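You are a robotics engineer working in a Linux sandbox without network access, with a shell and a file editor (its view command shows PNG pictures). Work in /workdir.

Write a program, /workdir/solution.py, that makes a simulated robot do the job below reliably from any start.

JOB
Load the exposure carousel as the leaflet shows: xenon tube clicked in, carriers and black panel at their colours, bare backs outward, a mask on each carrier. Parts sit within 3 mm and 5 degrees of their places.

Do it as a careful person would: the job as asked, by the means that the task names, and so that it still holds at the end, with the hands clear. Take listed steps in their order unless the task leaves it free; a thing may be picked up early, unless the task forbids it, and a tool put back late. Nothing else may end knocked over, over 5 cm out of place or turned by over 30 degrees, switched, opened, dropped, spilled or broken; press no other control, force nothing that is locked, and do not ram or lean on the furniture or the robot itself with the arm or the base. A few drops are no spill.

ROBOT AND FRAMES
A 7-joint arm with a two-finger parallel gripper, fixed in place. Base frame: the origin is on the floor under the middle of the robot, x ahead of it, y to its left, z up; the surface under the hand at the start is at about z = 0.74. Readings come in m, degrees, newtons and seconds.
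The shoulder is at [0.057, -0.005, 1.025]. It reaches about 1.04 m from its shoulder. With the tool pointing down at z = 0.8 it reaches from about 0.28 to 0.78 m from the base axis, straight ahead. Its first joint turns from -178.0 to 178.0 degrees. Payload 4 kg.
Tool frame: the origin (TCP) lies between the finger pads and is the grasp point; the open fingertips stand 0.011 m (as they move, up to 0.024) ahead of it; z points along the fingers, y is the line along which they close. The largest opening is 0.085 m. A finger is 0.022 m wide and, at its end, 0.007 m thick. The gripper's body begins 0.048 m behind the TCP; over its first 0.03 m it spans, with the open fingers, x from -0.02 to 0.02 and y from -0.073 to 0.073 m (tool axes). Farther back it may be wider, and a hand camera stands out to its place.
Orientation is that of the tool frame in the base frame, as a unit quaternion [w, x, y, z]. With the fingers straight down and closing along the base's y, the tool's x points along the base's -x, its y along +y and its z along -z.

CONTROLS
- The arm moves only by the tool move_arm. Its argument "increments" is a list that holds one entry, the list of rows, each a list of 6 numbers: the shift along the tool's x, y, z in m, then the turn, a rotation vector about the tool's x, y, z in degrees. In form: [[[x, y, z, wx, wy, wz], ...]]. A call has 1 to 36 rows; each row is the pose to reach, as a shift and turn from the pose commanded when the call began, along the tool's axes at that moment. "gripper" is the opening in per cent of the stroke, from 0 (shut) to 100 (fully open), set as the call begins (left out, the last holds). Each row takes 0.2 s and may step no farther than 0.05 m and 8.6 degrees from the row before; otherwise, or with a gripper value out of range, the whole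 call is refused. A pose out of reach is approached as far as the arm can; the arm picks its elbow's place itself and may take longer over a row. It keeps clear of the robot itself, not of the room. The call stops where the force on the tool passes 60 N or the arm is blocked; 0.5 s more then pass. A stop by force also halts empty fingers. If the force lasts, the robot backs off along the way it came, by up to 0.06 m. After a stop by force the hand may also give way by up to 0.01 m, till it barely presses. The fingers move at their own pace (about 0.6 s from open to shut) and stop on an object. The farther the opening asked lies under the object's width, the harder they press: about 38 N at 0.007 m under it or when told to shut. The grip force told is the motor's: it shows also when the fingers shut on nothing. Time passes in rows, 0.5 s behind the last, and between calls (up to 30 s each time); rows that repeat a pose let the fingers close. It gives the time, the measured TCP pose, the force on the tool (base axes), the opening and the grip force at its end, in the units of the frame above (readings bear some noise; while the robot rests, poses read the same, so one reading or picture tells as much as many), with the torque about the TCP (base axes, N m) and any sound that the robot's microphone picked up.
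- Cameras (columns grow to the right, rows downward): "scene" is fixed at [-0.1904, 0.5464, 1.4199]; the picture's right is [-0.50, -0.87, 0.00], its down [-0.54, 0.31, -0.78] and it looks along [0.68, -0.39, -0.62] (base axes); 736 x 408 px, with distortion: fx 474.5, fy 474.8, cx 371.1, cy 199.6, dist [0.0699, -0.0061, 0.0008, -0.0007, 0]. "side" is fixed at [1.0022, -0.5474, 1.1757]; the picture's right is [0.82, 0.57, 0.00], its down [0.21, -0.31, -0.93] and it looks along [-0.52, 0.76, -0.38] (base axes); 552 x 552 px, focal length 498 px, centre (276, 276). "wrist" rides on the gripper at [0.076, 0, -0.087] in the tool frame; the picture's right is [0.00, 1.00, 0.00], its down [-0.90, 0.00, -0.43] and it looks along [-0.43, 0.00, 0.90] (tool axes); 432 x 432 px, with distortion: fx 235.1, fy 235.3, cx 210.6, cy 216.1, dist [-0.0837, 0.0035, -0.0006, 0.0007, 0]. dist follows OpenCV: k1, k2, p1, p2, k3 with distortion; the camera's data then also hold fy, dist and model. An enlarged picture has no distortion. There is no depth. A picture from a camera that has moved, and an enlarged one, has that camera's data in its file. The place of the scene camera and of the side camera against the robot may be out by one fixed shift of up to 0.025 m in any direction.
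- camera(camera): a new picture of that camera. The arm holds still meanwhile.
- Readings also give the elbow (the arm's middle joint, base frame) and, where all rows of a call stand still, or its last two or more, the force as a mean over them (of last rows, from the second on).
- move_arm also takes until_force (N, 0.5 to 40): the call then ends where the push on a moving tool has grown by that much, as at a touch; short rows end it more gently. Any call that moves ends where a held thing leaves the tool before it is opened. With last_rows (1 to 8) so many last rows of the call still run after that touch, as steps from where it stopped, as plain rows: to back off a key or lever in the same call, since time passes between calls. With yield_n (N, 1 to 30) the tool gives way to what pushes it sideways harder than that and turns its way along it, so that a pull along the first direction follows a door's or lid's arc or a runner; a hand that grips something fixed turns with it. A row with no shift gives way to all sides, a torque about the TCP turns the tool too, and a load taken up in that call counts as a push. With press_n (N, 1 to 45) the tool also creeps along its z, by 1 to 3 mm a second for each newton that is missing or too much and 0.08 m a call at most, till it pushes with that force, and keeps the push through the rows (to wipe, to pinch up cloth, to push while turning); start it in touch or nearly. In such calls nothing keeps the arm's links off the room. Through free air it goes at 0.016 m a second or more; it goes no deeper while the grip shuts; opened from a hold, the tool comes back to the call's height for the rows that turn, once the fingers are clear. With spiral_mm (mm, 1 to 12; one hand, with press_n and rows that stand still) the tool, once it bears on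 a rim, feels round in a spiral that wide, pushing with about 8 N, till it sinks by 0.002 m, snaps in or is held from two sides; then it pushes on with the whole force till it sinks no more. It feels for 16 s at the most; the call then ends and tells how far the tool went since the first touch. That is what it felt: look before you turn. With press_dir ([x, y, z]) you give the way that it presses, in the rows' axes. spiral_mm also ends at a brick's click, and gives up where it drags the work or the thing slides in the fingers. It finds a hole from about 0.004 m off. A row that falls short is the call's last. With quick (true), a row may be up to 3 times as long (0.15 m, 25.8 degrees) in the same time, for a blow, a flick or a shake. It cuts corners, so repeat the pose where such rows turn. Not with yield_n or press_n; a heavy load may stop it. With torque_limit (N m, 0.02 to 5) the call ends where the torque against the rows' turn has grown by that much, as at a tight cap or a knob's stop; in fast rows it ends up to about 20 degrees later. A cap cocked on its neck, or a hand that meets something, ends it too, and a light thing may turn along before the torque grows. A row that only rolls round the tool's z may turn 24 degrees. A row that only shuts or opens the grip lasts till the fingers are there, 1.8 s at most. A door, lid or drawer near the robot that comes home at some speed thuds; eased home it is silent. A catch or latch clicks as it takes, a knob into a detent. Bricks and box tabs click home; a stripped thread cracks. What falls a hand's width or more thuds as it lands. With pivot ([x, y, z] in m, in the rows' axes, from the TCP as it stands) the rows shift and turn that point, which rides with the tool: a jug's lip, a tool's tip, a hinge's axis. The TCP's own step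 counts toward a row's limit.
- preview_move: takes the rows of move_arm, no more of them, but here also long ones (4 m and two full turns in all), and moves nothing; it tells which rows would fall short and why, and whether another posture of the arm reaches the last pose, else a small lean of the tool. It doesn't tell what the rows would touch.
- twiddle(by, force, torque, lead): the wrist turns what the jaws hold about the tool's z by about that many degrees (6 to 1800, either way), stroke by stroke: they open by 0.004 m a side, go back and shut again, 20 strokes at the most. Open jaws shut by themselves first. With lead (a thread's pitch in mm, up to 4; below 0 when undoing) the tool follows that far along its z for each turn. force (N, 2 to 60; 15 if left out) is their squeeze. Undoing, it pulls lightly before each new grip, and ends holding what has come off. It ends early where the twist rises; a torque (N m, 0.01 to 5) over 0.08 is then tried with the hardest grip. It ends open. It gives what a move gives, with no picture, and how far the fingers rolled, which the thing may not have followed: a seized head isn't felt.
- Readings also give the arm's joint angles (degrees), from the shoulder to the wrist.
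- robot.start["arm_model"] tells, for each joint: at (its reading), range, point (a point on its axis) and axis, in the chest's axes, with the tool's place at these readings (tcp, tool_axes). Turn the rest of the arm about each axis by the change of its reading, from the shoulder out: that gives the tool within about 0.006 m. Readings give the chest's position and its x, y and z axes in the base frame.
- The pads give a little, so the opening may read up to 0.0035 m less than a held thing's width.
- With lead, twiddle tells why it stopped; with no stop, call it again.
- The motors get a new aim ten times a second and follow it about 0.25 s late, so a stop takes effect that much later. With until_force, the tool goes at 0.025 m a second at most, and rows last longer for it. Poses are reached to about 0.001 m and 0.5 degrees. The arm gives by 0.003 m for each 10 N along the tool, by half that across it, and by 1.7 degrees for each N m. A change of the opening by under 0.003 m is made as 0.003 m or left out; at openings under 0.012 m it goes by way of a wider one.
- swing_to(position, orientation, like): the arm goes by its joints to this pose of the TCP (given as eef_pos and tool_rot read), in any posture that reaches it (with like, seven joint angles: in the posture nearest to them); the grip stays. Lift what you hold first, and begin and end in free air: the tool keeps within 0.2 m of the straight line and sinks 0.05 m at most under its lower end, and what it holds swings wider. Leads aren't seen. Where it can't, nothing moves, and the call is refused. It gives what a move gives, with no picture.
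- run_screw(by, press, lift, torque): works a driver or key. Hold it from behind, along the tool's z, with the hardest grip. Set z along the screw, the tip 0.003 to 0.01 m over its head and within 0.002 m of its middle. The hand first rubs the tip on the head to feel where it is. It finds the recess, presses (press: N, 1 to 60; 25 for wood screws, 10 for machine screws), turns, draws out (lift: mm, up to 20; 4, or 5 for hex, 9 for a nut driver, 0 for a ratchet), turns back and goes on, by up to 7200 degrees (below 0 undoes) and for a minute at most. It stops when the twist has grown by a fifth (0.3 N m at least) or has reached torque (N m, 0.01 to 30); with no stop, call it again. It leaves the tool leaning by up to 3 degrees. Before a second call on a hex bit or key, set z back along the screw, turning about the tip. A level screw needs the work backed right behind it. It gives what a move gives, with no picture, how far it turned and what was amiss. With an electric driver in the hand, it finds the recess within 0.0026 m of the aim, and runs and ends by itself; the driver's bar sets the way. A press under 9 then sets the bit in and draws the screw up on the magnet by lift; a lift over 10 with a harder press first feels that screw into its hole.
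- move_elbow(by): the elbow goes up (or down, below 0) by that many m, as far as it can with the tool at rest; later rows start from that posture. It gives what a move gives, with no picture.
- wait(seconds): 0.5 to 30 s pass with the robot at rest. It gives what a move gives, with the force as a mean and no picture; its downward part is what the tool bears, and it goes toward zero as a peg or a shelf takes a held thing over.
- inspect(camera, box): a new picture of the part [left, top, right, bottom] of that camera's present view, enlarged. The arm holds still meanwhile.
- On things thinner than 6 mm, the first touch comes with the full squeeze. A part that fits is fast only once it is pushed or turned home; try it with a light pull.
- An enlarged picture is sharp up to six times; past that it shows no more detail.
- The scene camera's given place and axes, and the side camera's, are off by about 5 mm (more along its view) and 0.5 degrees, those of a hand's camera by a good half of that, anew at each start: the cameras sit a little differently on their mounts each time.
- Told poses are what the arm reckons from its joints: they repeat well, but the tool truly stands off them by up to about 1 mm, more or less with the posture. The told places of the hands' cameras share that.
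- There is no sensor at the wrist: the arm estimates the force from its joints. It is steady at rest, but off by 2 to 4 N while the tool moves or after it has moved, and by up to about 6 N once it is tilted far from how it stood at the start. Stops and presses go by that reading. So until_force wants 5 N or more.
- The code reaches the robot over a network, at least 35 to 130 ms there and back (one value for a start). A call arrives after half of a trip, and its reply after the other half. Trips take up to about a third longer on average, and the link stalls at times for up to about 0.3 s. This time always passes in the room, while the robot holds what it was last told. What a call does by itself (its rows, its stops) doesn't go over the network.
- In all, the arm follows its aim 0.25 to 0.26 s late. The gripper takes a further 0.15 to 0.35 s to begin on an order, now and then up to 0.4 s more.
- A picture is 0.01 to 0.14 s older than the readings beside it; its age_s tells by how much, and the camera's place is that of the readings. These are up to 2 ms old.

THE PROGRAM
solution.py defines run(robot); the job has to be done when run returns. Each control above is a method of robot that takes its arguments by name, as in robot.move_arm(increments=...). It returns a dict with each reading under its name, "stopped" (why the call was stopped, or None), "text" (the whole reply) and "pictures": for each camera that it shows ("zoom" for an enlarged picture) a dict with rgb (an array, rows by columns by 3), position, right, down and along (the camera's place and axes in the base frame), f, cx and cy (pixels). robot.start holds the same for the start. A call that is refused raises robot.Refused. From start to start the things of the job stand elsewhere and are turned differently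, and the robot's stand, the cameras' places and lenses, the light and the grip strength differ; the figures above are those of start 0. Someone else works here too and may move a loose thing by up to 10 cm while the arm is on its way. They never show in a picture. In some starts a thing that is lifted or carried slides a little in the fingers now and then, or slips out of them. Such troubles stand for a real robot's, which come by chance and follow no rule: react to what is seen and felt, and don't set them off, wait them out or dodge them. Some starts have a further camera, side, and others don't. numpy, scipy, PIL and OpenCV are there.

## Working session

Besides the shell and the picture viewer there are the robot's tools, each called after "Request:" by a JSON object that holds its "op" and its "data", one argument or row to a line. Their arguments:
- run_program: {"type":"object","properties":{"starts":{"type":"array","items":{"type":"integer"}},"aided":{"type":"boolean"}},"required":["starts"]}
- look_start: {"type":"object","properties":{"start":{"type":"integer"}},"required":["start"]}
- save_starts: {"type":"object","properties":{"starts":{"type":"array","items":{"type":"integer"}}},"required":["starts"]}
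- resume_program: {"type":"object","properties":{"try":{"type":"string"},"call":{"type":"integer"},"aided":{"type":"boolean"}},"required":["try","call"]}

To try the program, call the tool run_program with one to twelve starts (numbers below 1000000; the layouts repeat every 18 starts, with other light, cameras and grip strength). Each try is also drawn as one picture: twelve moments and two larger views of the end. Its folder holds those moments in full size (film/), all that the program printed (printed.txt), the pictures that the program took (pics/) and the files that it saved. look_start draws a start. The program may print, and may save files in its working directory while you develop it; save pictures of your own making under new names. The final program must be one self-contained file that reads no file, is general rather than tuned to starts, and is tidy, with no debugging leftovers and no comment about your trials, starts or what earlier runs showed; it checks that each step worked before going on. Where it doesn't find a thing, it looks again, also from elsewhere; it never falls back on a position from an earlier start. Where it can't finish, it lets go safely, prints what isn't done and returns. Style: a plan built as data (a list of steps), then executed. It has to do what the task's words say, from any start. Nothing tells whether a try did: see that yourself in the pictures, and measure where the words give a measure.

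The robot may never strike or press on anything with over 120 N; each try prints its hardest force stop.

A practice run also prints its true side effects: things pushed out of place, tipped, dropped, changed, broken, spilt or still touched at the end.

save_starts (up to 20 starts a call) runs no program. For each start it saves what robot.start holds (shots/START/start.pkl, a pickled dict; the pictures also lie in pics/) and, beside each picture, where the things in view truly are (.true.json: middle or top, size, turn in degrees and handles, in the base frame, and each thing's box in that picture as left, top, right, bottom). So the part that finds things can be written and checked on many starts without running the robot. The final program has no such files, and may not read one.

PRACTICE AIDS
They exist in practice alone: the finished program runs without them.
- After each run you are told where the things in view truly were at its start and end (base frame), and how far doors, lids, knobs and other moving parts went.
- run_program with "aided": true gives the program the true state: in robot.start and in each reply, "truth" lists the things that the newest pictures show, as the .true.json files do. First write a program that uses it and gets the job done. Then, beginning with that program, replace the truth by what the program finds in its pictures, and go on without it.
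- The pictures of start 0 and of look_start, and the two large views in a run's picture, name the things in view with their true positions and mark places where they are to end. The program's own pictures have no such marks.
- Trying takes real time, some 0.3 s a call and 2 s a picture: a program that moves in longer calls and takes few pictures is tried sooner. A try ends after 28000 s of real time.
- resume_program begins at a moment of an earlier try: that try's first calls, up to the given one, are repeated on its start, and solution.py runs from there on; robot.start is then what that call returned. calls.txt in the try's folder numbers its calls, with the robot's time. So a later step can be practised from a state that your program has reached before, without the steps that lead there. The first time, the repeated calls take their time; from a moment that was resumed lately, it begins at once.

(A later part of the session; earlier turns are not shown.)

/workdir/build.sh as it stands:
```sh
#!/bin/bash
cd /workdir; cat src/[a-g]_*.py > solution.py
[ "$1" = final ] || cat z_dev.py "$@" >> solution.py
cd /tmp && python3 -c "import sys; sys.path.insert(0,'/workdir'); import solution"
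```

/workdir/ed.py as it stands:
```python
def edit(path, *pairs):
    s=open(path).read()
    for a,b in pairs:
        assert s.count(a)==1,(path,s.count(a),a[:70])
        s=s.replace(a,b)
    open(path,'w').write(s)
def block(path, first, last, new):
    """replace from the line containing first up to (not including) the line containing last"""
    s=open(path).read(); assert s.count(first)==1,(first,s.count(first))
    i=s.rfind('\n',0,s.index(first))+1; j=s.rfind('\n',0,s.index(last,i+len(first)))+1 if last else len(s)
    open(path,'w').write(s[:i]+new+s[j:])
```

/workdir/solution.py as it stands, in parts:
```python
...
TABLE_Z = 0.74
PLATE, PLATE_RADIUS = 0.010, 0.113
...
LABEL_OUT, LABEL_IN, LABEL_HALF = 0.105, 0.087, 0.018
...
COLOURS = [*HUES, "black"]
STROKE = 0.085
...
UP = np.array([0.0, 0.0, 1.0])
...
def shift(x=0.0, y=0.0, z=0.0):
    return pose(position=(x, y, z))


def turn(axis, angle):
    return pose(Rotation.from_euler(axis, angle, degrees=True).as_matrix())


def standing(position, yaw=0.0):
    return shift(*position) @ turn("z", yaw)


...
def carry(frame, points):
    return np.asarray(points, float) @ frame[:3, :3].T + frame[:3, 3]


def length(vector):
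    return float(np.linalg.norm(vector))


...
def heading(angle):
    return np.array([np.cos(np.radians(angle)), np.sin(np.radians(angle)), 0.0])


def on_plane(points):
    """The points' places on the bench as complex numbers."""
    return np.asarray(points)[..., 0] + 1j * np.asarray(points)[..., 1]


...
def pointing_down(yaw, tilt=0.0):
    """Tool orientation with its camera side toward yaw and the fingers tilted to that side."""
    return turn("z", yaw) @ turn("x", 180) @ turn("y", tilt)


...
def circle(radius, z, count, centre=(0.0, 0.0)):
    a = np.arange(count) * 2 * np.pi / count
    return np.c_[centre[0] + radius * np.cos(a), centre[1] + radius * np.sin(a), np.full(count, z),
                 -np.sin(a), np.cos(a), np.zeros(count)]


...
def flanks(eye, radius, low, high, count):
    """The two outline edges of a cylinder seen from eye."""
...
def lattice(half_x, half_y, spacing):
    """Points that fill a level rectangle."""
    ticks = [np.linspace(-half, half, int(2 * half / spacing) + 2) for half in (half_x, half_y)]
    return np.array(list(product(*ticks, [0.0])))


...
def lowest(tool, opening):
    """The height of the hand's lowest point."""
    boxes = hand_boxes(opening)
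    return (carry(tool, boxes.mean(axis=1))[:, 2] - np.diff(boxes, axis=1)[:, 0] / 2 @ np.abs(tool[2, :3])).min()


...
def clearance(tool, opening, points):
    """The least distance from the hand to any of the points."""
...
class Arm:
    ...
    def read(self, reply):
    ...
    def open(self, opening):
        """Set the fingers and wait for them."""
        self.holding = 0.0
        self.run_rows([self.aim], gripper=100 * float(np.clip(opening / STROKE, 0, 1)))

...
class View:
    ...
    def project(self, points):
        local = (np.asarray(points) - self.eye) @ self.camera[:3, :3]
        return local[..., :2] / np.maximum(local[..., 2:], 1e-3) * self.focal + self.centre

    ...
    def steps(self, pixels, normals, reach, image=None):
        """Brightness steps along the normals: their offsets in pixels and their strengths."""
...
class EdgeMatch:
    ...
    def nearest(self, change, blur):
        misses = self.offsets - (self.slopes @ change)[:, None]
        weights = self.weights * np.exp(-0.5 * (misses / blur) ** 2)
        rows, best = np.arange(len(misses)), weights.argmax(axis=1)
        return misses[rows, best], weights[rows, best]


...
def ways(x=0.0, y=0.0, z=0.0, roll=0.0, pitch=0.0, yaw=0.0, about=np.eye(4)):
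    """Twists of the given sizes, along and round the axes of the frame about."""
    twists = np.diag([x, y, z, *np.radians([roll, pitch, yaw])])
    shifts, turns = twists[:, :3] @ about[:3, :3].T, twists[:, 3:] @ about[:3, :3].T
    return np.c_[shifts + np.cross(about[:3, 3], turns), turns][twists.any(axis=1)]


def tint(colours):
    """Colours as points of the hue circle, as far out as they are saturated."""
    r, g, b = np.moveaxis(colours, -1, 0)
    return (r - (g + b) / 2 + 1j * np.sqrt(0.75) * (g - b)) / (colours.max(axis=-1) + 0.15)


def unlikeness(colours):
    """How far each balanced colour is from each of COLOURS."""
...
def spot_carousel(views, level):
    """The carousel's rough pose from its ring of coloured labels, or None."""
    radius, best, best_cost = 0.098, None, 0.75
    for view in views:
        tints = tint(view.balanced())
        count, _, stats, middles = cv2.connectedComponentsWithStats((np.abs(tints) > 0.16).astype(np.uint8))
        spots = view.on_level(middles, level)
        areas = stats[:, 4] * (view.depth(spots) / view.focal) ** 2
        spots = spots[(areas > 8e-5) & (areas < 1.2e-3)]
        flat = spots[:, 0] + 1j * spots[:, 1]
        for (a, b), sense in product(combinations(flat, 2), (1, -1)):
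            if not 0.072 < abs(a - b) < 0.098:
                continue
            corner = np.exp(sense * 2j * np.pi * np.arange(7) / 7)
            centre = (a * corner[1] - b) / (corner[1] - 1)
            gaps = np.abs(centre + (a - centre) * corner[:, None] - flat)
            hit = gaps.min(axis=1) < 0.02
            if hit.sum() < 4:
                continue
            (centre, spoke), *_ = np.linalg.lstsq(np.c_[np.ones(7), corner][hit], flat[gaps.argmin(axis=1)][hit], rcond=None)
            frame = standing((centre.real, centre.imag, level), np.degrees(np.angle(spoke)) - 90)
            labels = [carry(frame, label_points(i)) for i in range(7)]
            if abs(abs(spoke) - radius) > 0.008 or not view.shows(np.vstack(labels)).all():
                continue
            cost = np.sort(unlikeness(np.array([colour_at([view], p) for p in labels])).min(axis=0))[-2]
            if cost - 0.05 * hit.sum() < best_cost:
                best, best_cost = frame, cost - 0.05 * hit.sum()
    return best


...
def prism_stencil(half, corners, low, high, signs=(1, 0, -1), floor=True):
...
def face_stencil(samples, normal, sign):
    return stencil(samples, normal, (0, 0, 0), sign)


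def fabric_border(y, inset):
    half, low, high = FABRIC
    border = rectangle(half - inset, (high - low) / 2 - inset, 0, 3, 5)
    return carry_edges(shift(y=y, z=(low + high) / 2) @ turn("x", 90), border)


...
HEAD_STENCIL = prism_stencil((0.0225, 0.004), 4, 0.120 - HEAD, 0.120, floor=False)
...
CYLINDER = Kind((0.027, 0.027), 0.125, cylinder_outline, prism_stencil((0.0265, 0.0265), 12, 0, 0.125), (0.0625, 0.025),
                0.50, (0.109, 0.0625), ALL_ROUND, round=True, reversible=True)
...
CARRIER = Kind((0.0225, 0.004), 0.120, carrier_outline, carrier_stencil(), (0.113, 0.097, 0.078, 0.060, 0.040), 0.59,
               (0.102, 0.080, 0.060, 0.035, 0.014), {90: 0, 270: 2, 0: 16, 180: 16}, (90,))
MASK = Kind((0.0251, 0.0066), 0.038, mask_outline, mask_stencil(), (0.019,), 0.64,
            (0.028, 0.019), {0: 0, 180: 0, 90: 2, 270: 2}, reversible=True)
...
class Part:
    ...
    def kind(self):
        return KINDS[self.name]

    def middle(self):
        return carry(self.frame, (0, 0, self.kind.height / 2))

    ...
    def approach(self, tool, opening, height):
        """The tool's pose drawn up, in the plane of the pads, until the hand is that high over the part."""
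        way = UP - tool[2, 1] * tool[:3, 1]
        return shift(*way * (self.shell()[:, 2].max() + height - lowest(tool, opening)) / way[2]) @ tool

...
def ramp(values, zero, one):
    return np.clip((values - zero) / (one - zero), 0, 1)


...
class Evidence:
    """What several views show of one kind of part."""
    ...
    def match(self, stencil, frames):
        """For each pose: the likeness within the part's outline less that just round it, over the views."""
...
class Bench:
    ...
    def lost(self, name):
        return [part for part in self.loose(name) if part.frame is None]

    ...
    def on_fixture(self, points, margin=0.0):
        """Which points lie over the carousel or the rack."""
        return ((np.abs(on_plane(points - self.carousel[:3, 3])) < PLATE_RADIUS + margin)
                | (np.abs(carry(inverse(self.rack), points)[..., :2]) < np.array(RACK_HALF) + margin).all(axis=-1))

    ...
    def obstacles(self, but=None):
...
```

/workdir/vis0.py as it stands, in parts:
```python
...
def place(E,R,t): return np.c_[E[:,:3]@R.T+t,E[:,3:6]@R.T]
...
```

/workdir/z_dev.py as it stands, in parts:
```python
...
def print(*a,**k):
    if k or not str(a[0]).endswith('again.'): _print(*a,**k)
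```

```bash
cd /workdir && cp solution.py old/final_pre_wrap.py && for f in src/[a-g]_*.py; do awk -v f=$f 'length($0)>120 {print substr(f,5,1)":"FNR":"$0}' $f; done; python3 -c "import black" 2>&1; python3 -c "import yapf" 2>&1; python3 -c "import autopep8" 2>&1
```

```text
b:57:        return np.maximum(0.0, [100 * (0.03 - spare), (20 - fold) / 3, (abs(spin) - 120) / 15, (abs(azimuth) - 98) / 2]).sum()
b:111:            return [[pose(turned(shares[i] + s * (shares[i + 1] - shares[i])), corners[i] + s * (corners[i + 1] - corners[i]))
b:151:        return [self.raised(tool, z) for z in np.linspace(tool[2, 3], height, int(np.ceil((height - tool[2, 3]) / step)) + 1)]
b:179:        """Go to a pose with the TCP at least that high on the way across, and higher if the hand hangs below its fingertips."""
c:65:        edges = cv2.Canny(*[(2000 * d).astype(np.int16) for d in (dx, dy)], 2000 * faint, 3600 * faint, L2gradient=True) > 0
c:67:        return np.array([cv2.distanceTransform((~edges | (np.abs((runs - k + 4) % 8 - 4) > 0.9)).astype(np.uint8), cv2.DIST_L2, 3)
c:231:            (centre, spoke), *_ = np.linalg.lstsq(np.c_[np.ones(7), corner][hit], flat[gaps.argmin(axis=1)][hit], rcond=None)
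d:4:    return np.vstack([circle(0.0075, 0.112, 28), flanks(eye, 0.008, 0.095, 0.110, 6), flanks(eye, 0.008, 0.001, 0.024, 5),
d:22:    """The rim of a carrier's top. An end that is seen from right above blends with what is under it, and is left out."""
d:24:    return np.vstack(sides + [segment((x, -0.002, 0.12), (x, 0.002, 0.12), 8) for x in (-0.0213, 0.0213) if abs(eye[0] - x) > 0.012])
d:31:    return np.vstack([top_outline(eye), head[head[:, 2] < 0.1179], body[upright][::2], body[~upright & (body[:, 2] < 0.05)]])
d:36:    edges += [rectangle(0.0241, 0.0056, z, 12, 4) for z, facing in ((0.038, eye[2] > 0.038), (0.0, eye[2] < 0)) if facing]
d:74:    return np.vstack([prism_stencil((0.0077, 0.0077), 8, 0, 0.025), prism_stencil((0.0077, 0.0077), 8, 0.094, 0.112, [0]),
d:75:                      *[stencil(segment(0.007 * heading(a + 22.5) + 0.03 * UP, 0.007 * heading(a + 22.5) + 0.09 * UP, 4),
d:82:                      prism_stencil((0.0265, 0.0265), 12, COVER_PLUG, 0.02, [0]), face_stencil(circle(0.0217, 0, 24), -UP, 0)])
d:87:    return np.vstack([HEAD_STENCIL, prism_stencil(half, 4, 0, 0.120 - HEAD, [0]), face_stencil(fabric_border(0.004, 0.004), back, -1),
d:96:        rows.append(face_stencil(carry_edges(pose(np.eye(3)[:, order], (0, 0, 0.019)), border), sense * np.eye(3)[axis], 0))
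e:31:        likeness = ramp(unlikeness(colours)[..., COLOURS.index(name)], 0.5, 0.25) * ramp(np.abs(tint(colours)), *((0.27, 0.37) if name == "blue" else (0.15, 0.22)))
e:46:        cells = np.clip(np.rint((points[..., :2] - self.corner) / self.CELL), 0, np.array(self.tops.shape) - 1).astype(int)
e:55:        spans = (shells - shells.mean(axis=1, keepdims=True)) @ np.array([heading(angle) for angle in range(0, 360, 30)]).T
e:85:            counts = (eyes @ first.T > np.sum(points * first, axis=1)) != (eyes @ second.T > np.sum(points * second, axis=1))
e:106:            runs = np.rint(np.angle(on_plane(view.project(points + ahead[rows, columns]) - pixels)) * 8 / np.pi).astype(int) % 8
e:170:        ways_to_stand = np.array([standing(offset, yaw) for offset in lattice(0.013, 0.013, 0.003) for yaw in (0, 15, 30)])
e:190:    for blur, size, pivot, count in ((0.004, 1.0, kind.pivot, 40), (0.002, 0.6, kind.pivot, 30), (0.0015, 0.25, middle, 20),
e:192:        found = distinct(*climb(lambda f: evidence.fits(kind, f, blur), frames, pivot, TUMBLE * size), ends, 0.006)[:count]
e:202:    leans = [turn("x", a) @ turn("z", b) for a in (0, 18, 36, 55, 75, 90, 105, 125) for b in ((0,) if kind.round else (0, 90, 180))]
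e:203:    poses = np.array([turn("z", yaw) @ lean @ shift(z=-spot) for yaw in range(0, 360, 15) for lean in leans for spot in kind.spots])
e:219:    """A carrier's pose, turned round if the view shows fabric where it has the bare back; None if the head is not its own.
e:221:    The bare back mirrors the label, so the fabric is told by the least coloured part of the face; black goes by brightness.
e:224:        points = carry(frame @ shift(y=CARRIER.half[1], z=(low + high) / 2) @ turn("x", 90), lattice(0.016, (high - low) / 2, 0.004))
e:244:    scores = Evidence(views, part.name).match(HEAD_STENCIL, np.array([part.frame] + [upright @ turn("x", lean) for lean in leans]))
e:269:            (middle, spin), *_ = np.linalg.lstsq(np.vander(places[gaps.argmin(axis=1)[hit]], 2, True), feet[hit], rcond=None)
e:270:            rack, count, most = standing((middle.real, middle.imag, TABLE_Z + PLATE), np.angle(spin, True)), hit.sum(), merit
f:140:        return any(part is not but and part.kind.height > 0.05 and (part.frame is None or self.fallen(part)) for part in self.parts)
f:166:        """What the views show of a lost part, with less weight on its label and on known things that are as dark as it is."""
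f:170:            evidence.discount(carry(self.slot(part.name) @ label, lattice(LABEL_HALF, (LABEL_OUT - LABEL_IN) / 2, 0.01)))
f:192:        threaded = [other for other in self.parts if part.kind is MASK and other.kind is CARRIER and other.frame is not None
f:198:        inside = (np.abs(local - part.kind.box[0].mean(axis=0)) < np.diff(part.kind.box[0], axis=0) / 2 - 0.003).all(axis=1)
f:224:            guide = (top_outline, next(part.frame for part in self.parts if part.name == step.slot), ways(0.003, 0.003, yaw=2))
f:246:            return [Place(self.rack @ standing((*RACK_TUBE, 0), yaw), DETOUR, SOCKET_TOP, guide) for yaw in range(0, 360, 15)]
f:256:        return [shift(z=height) @ place.frame for place in places for height in np.arange(0, place.mouth - 0.005, 0.012)]
f:276:        """The TCP's corners for carrying a part low and well over the bench, round tall things where it can, else over."""
f:280:        stops = stops[np.abs(on_plane(stops - start[:2])) + np.abs(on_plane(stops - end[:2])) < length((end - start)[:2]) + 0.14]
f:283:        grid = np.stack(np.meshgrid(*[np.arange(a, b + 2 * cell, cell) for a, b in zip(low, stops.max(axis=0))], indexing="ij"), axis=-1)
f:301:        return DETOUR * sum(length(bump[:3, 3] - tool[:3, 3]) < 0.015 and abs(bump[:3, 1] @ tool[:3, 1]) > 0.9 for bump in self.bumps)
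f:307:        for flip, (pads, width, cost), tilt in product(kind.flips, kind.pinches(part.upright()), np.arange(-180, 180, 7.5)):
f:348:                room = min(clearance(last, grip.width + RELEASE_GAP, things[grip.part]), lowest(last, grip.width) - TABLE_Z)
f:378:                room = np.minimum(nearest.query(spots)[0], 0.025).mean() + np.minimum(tallest.query(spots)[0], 0.1).mean() / 2
f:383:            tool = shift(*carry(part.frame, spot * UP) + min(kind.half[1], kind.height / 2) * UP) @ pointing_down(yaw, tilt)
f:394:                if all(clearance(row, 0, things) > 0.003 and np.isfinite(self.arm.strain(row)) for row in between(tool, end @ tool, 0.012)):
f:409:        """The first move of the cheapest way to carry one of the parts to the step's seat, with the cost of the whole way, or None.
f:414:        seats = [seat for seat in self.seats(step) if step.part not in COLOURS or self.has_room(parts[0], seat.frame, 0.001)]
f:458:        """The next move for a step. A part that has fallen onto a fixture goes before its fellows; a risky move comes last."""
g:118:            views += self.camera.look_round(carry(bench.rack, box_shell(*RACK_HALF, CARRIER.height)), 0.03, 45, 0.06, 0.44)
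g:148:            if bench.lost(name) and score > (0.35 if kind is CYLINDER else 0.5) and not (taken or bench.on_fixture(middle, 0.005)):
g:155:        It speaks for a pose that it lies flat or stands in a holder, and against it that it is far off or has led nowhere.
g:176:            if support > 0.2 and max(length(carry(rack, (x, 0, 0)) - carry(bench.rack, (x, 0, 0))) for x in (-0.1, 0.1)) > 0.0035:
g:195:            leads = distinct([frame for _, frame in found], np.array([score for score, _ in found]), kind.height / 2 * UP, 0.05)
g:200:                best = max([best] + self.candidates(part, close + views[::2], seeds)[:1], key=lambda candidate: candidate[0])
g:217:        roomy = clearance(part.approach(part.frame @ grip.hold, grip.width, 0.018), STROKE, self.bench.obstacles(part)) > 0.005
g:278:        for doubt, drop, x, z, pitch in ((0.0, 0, 0.0015, 0, 0), (0.06, 0, 0.0015, 0.01, 0), (0.08, 3 * quarter, 0.0015, quarter, 0),
g:283:                                       ways(y=0.001, z=0.0005 * (not z), roll=0.5, pitch=0.5 * (not pitch), yaw=1, about=pads))
g:298:            view.blockers += self.bench.blockers(part, *[other for other in self.bench.parts if place.guide and other.frame is place.guide[1]])
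g:414:            frame, support = max((fit_edges([view], outline, start, search, ways(z=0.0005)) for start in starts), key=lambda fit: fit[1])
g:422:        """Whether the part is in the step's seat. The step is then done, unless the part leans or faces the wrong way."""
g:482:        """Search for the step's lost parts, unless one has dropped into its seat; a tube there would still lack its click."""
g:499:        """Work through the open steps. One that fails gets another go, with a fresh look, after the others of its kind."""
Traceback (most recent call last):
  File "<string>", line 1, in <module>
    import black
ModuleNotFoundError: No module named 'black'
Traceback (most recent call last):
  File "<string>", line 1, in <module>
    import yapf
ModuleNotFoundError: No module named 'yapf'
Traceback (most recent call last):
  File "<string>", line 1, in <module>
    import autopep8
ModuleNotFoundError: No module named 'autopep8'
```

```bash
cd /workdir && cp -r src old/src_ctx11b && cat > wrap.py <<'EOF'
import glob
from ed import edit
F={f[4]:f for f in glob.glob('src/[a-g]_*.py')}
B={'b':{57:'(abs(azimuth) - 98)',111:'corners[i] + s *',151:'for z in'},
'c':{65:'2000 * faint, 3600',67:'cv2.DIST_L2',231:'flat[gaps.argmin'},
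'd':{4:'flanks(eye, 0.008, 0.001',24:'for x in',31:'body[upright]',36:'for z, facing',74:'prism_stencil((0.0077, 0.0077), 8, 0.094',75:'0.007 * heading(a + 22.5) + 0.09',82:'face_stencil(circle(0.0217',87:'face_stencil(fabric_border(0.004',96:'sense * np.eye(3)[axis], 0'},
'e':{46:'0, np.array(self.tops',170:'for offset in',190:'(0.0015, 0.25',192:'ends, 0.006',202:'for a in',203:'for yaw in',224:'lattice(0.016',269:'feet[hit]'},
'f':{140:'for part in',170:'lattice(LABEL_HALF',224:'ways(0.003, 0.003, yaw=2)',246:'for yaw in',256:'for place in',283:'indexing=',301:'for bump in',307:'np.arange(-180',348:'lowest(last',394:'for row in',414:'if step.part'},
'g':{118:'0.03, 45',195:'kind.height / 2',200:'key=lambda',283:'about=pads',298:'if place.guide',414:'for start in'}}
def indent(head):
    st=[]
    for i,ch in enumerate(head):
        if ch in '([{': st.append(i)
        elif ch in ')]}' and st: st.pop()
    return st[-1]+1 if st else len(head)-len(head.lstrip())
for k,d in B.items():
    L=open(F[k]).read().split('\n')
    for n,m in d.items():
        l=L[n-1]; assert l.count(m)==1,(k,n,l); i=l.index(m)
        L[n-1]=l[:i].rstrip()+'\n'+' '*indent(l[:i])+l[i:]
    open(F[k],'w').write('\n'.join(L))
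edit(F['b'],('Go to a pose with the TCP at least that high on the way across, and higher if the hand hangs below its fingertips.','Go to a pose with the TCP at least that high on the way, and higher if the hand hangs below its tips.'))
edit(F['d'],("The rim of a carrier's top. An end that is seen from right above blends with what is under it, and is left out.","The rim of a carrier's top, without an end that is seen from right above and blends with what is under it."))
edit(F['e'],("""        likeness = ramp(unlikeness(colours)[..., COLOURS.index(name)], 0.5, 0.25) * ramp(np.abs(tint(colours)), *((0.27, 0.37) if name == "blue" else (0.15, 0.22)))
""","""        vivid = ramp(np.abs(tint(colours)), *((0.27, 0.37) if name == "blue" else (0.15, 0.22)))
        likeness = ramp(unlikeness(colours)[..., COLOURS.index(name)], 0.5, 0.25) * vivid
"""),
("""        spans = (shells - shells.mean(axis=1, keepdims=True)) @ np.array([heading(angle) for angle in range(0, 360, 30)]).T
""","""        compass = np.array([heading(angle) for angle in range(0, 360, 30)])
        spans = (shells - shells.mean(axis=1, keepdims=True)) @ compass.T
"""),
("""            counts = (eyes @ first.T > np.sum(points * first, axis=1)) != (eyes @ second.T > np.sum(points * second, axis=1))
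            yield view, placed, counts, values
""","""            facing = [eyes @ normals.T > np.sum(points * normals, axis=1) for normals in (first, second)]
            yield view, placed, facing[0] != facing[1], values
"""),
("""            runs = np.rint(np.angle(on_plane(view.project(points + ahead[rows, columns]) - pixels)) * 8 / np.pi).astype(int) % 8
""","""            tangents = view.project(points + ahead[rows, columns]) - pixels
            runs = np.rint(np.angle(on_plane(tangents)) * 8 / np.pi).astype(int) % 8
"""),
("""A carrier's pose, turned round if the view shows fabric where it has the bare back; None if the head is not its own.

    The bare back mirrors the label, so the fabric is told by the least coloured part of the face; black goes by brightness.
""","""A carrier's pose, turned round if the view shows fabric for the bare back; None if the head is not its own.

    The bare back mirrors the label, so the least coloured part of the face tells the fabric; black goes by brightness.
"""),
("""    scores = Evidence(views, part.name).match(HEAD_STENCIL, np.array([part.frame] + [upright @ turn("x", lean) for lean in leans]))
""","""    frames = np.array([part.frame] + [upright @ turn("x", lean) for lean in leans])
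    scores = Evidence(views, part.name).match(HEAD_STENCIL, frames)
"""),
("""            rack, count, most = standing((middle.real, middle.imag, TABLE_Z + PLATE), np.angle(spin, True)), hit.sum(), merit
""","""            rack = standing((middle.real, middle.imag, TABLE_Z + PLATE), np.angle(spin, True))
            count, most = hit.sum(), merit
"""))
edit(F['c'],("            count, _, stats","            _, _, stats")) if "            count, _, stats" in open(F['c']).read() else edit(F['c'],("        count, _, stats, middles = cv2.connectedComponentsWithStats((np.abs(tints) > 0.16).astype(np.uint8))","        stats, middles = cv2.connectedComponentsWithStats((np.abs(tints) > 0.16).astype(np.uint8))[2:]"))
edit(F['f'],("What the views show of a lost part, with less weight on its label and on known things that are as dark as it is.","What the views show of a lost part, with less weight on its label and on known things as dark as it is."),
("""        threaded = [other for other in self.parts if part.kind is MASK and other.kind is CARRIER and other.frame is not None
""","""        threaded = [other for other in self.parts
                    if part.kind is MASK and other.kind is CARRIER and other.frame is not None
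"""),
("""        inside = (np.abs(local - part.kind.box[0].mean(axis=0)) < np.diff(part.kind.box[0], axis=0) / 2 - 0.003).all(axis=1)
""","""        box = part.kind.box[0]
        inside = (np.abs(local - box.mean(axis=0)) < np.diff(box, axis=0) / 2 - 0.003).all(axis=1)
"""),
("The TCP's corners for carrying a part low and well over the bench, round tall things where it can, else over.","The TCP's corners for carrying a part low and over the bench, round tall things where it can, else over."),
("""        stops = stops[np.abs(on_plane(stops - start[:2])) + np.abs(on_plane(stops - end[:2])) < length((end - start)[:2]) + 0.14]
""","""        by_way_of = np.abs(on_plane(stops - start[:2])) + np.abs(on_plane(stops - end[:2]))
        stops = stops[by_way_of < length((end - start)[:2]) + 0.14]
"""),
("""                room = np.minimum(nearest.query(spots)[0], 0.025).mean() + np.minimum(tallest.query(spots)[0], 0.1).mean() / 2
""","""                room = (np.minimum(nearest.query(spots)[0], 0.025).mean()
                        + np.minimum(tallest.query(spots)[0], 0.1).mean() / 2)
"""),
("""            tool = shift(*carry(part.frame, spot * UP) + min(kind.half[1], kind.height / 2) * UP) @ pointing_down(yaw, tilt)
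""","""            top = carry(part.frame, spot * UP) + min(kind.half[1], kind.height / 2) * UP
            tool = shift(*top) @ pointing_down(yaw, tilt)
"""),
("The first move of the cheapest way to carry one of the parts to the step's seat, with the cost of the whole way, or None.","The first move of the cheapest way for one of the parts to the step's seat, at the whole cost, or None."),
("The next move for a step. A part that has fallen onto a fixture goes before its fellows; a risky move comes last.","The next move for a step. A part that fell onto a fixture goes before its fellows; a risky move is last."))
edit(F['g'],("""            if bench.lost(name) and score > (0.35 if kind is CYLINDER else 0.5) and not (taken or bench.on_fixture(middle, 0.005)):
""","""            clear = score > (0.35 if kind is CYLINDER else 0.5)
            if bench.lost(name) and clear and not (taken or bench.on_fixture(middle, 0.005)):
"""),
("It speaks for a pose that it lies flat or stands in a holder, and against it that it is far off or has led nowhere.","A pose gains if it lies flat or stands in a holder, and loses if it is far off or has led nowhere."),
("""            if support > 0.2 and max(length(carry(rack, (x, 0, 0)) - carry(bench.rack, (x, 0, 0))) for x in (-0.1, 0.1)) > 0.0035:
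""","""            moved = max(length(carry(rack, (x, 0, 0)) - carry(bench.rack, (x, 0, 0))) for x in (-0.1, 0.1))
            if support > 0.2 and moved > 0.0035:
"""),
("""        roomy = clearance(part.approach(part.frame @ grip.hold, grip.width, 0.018), STROKE, self.bench.obstacles(part)) > 0.005
        arm.open(STROKE if roomy else grip.opening)
""","""        hover = part.approach(part.frame @ grip.hold, grip.width, 0.018)
        arm.open(STROKE if clearance(hover, STROKE, self.bench.obstacles(part)) > 0.005 else grip.opening)
"""),
("""((0.0, 0, 0.0015, 0, 0), (0.06, 0, 0.0015, 0.01, 0), (0.08, 3 * quarter, 0.0015, quarter, 0),
                                         (0.12, 0, 0.006, 0.01, 5), (0.14, 3 * quarter, 0.006, quarter, 5),
                                         (0.16, 0, 0.005, 0.005, 12)):""","""((0.0, 0, 0.0015, 0, 0), (0.06, 0, 0.0015, 0.01, 0),
                                         (0.08, 3 * quarter, 0.0015, quarter, 0), (0.12, 0, 0.006, 0.01, 5),
                                         (0.14, 3 * quarter, 0.006, quarter, 5), (0.16, 0, 0.005, 0.005, 12)):"""),
("Whether the part is in the step's seat. The step is then done, unless the part leans or faces the wrong way.","Whether the part is in the step's seat. The step is then done, unless the part leans or is turned round."),
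("Search for the step's lost parts, unless one has dropped into its seat; a tube there would still lack its click.","Search for the step's lost parts, unless one has dropped into its seat; a tube would lack its click."),
("Work through the open steps. One that fails gets another go, with a fresh look, after the others of its kind.","Work through the open steps. One that fails gets another go and a fresh look after others of its kind."))
EOF
python3 wrap.py && ./build.sh final && awk 'length($0)>120 {print FNR":"length($0)":"$0}' solution.py
python3 - <<'EOF'
import ast,difflib
def norm(p):
    t=ast.parse(open(p).read())
    for n in ast.walk(t):
        if isinstance(n,(ast.FunctionDef,ast.ClassDef,ast.Module)) and ast.get_docstring(n): n.body=n.body[1:] or [ast.Pass()]
    return ast.unparse(t).split('\n')
for l in difflib.unified_diff(norm('/workdir/old/final_pre_wrap.py'),norm('/workdir/solution.py'),n=0,lineterm=''):
    if not l.startswith('@@'): print(l[:200])
EOF
```

```text
--- 
+++ 
-        count, _, stats, middles = cv2.connectedComponentsWithStats((np.abs(tints) > 0.16).astype(np.uint8))
+        stats, middles = cv2.connectedComponentsWithStats((np.abs(tints) > 0.16).astype(np.uint8))[2:]
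-        likeness = ramp(unlikeness(colours)[..., COLOURS.index(name)], 0.5, 0.25) * ramp(np.abs(tint(colours)), *((0.27, 0.37) if name == 'blue' else (0.15, 0.22)))
+        vivid = ramp(np.abs(tint(colours)), *((0.27, 0.37) if name == 'blue' else (0.15, 0.22)))
+        likeness = ramp(unlikeness(colours)[..., COLOURS.index(name)], 0.5, 0.25) * vivid
-        spans = (shells - shells.mean(axis=1, keepdims=True)) @ np.array([heading(angle) for angle in range(0, 360, 30)]).T
+        compass = np.array([heading(angle) for angle in range(0, 360, 30)])
+        spans = (shells - shells.mean(axis=1, keepdims=True)) @ compass.T
-            counts = (eyes @ first.T > np.sum(points * first, axis=1)) != (eyes @ second.T > np.sum(points * second, axis=1))
-            yield (view, placed, counts, values)
+            facing = [eyes @ normals.T > np.sum(points * normals, axis=1) for normals in (first, second)]
+            yield (view, placed, facing[0] != facing[1], values)
-            runs = np.rint(np.angle(on_plane(view.project(points + ahead[rows, columns]) - pixels)) * 8 / np.pi).astype(int) % 8
+            tangents = view.project(points + ahead[rows, columns]) - pixels
+            runs = np.rint(np.angle(on_plane(tangents)) * 8 / np.pi).astype(int) % 8
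-    scores = Evidence(views, part.name).match(HEAD_STENCIL, np.array([part.frame] + [upright @ turn('x', lean) for lean in leans]))
+    frames = np.array([part.frame] + [upright @ turn('x', lean) for lean in leans])
+    scores = Evidence(views, part.name).match(HEAD_STENCIL, frames)
-            rack, count, most = (standing((middle.real, middle.imag, TABLE_Z + PLATE), np.angle(spin, True)), hit.sum(), merit)
+            rack = standing((middle.real, middle.imag, TABLE_Z + PLATE), np.angle(spin, True))
+            count, most = (hit.sum(), merit)
-        inside = (np.abs(local - part.kind.box[0].mean(axis=0)) < np.diff(part.kind.box[0], axis=0) / 2 - 0.003).all(axis=1)
+        box = part.kind.box[0]
+        inside = (np.abs(local - box.mean(axis=0)) < np.diff(box, axis=0) / 2 - 0.003).all(axis=1)
-        stops = stops[np.abs(on_plane(stops - start[:2])) + np.abs(on_plane(stops - end[:2])) < length((end - start)[:2]) + 0.14]
+        by_way_of = np.abs(on_plane(stops - start[:2])) + np.abs(on_plane(stops - end[:2]))
+        stops = stops[by_way_of < length((end - start)[:2]) + 0.14]
-            tool = shift(*carry(part.frame, spot * UP) + min(kind.half[1], kind.height / 2) * UP) @ pointing_down(yaw, tilt)
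+            top = carry(part.frame, spot * UP) + min(kind.half[1], kind.height / 2) * UP
+            tool = shift(*top) @ pointing_down(yaw, tilt)
-            if bench.lost(name) and score > (0.35 if kind is CYLINDER else 0.5) and (not (taken or bench.on_fixture(middle, 0.005))):
+            clear = score > (0.35 if kind is CYLINDER else 0.5)
+            if bench.lost(name) and clear and (not (taken or bench.on_fixture(middle, 0.005))):
-            if support > 0.2 and max((length(carry(rack, (x, 0, 0)) - carry(bench.rack, (x, 0, 0))) for x in (-0.1, 0.1))) > 0.0035:
+            moved = max((length(carry(rack, (x, 0, 0)) - carry(bench.rack, (x, 0, 0))) for x in (-0.1, 0.1)))
+            if support > 0.2 and moved > 0.0035:
-        roomy = clearance(part.approach(part.frame @ grip.hold, grip.width, 0.018), STROKE, self.bench.obstacles(part)) > 0.005
-        arm.open(STROKE if roomy else grip.opening)
+        hover = part.approach(part.frame @ grip.hold, grip.width, 0.018)
+        arm.open(STROKE if clearance(hover, STROKE, self.bench.obstacles(part)) > 0.005 else grip.opening)
```

```bash
cd /workdir && cp solution.py old/final_A.py && md5sum solution.py && tail -22 solution.py
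```

```text
c4754a08c2820a4b9b29bc26135cd046  solution.py

    return [Step("tube", mouth=SOCKET_TOP),
            Step("cylinder", mouth=RING_TOP),
            Step("cover", seat=CYLINDER.height - COVER_PLUG, mouth=CYLINDER.height),
            *[Step(colour, colour, mouth=SLOT_TOP) for colour in sorted(COLOURS, key=nearness)],
            *[Step("mask", colour, seat=SLOT_TOP, mouth=CARRIER.height) for colour in HUES]]


def run(robot):
    job, plan = Job(robot), []
    try:
        job.find_carousel()
        job.take_stock()
        plan = make_plan(job.bench)
        job.execute(plan)
        job.review()
        job.execute(plan)
        print("The carousel is loaded.")
    except (Trouble, robot.Refused) as trouble:
        left = "; ".join(map(str, job.bench.open_steps(plan)))
        print(f"Stopped: {trouble}. Not done: {left or 'the loading'}.")
    job.arm.rise(TRAVEL_Z + 0.08)
```

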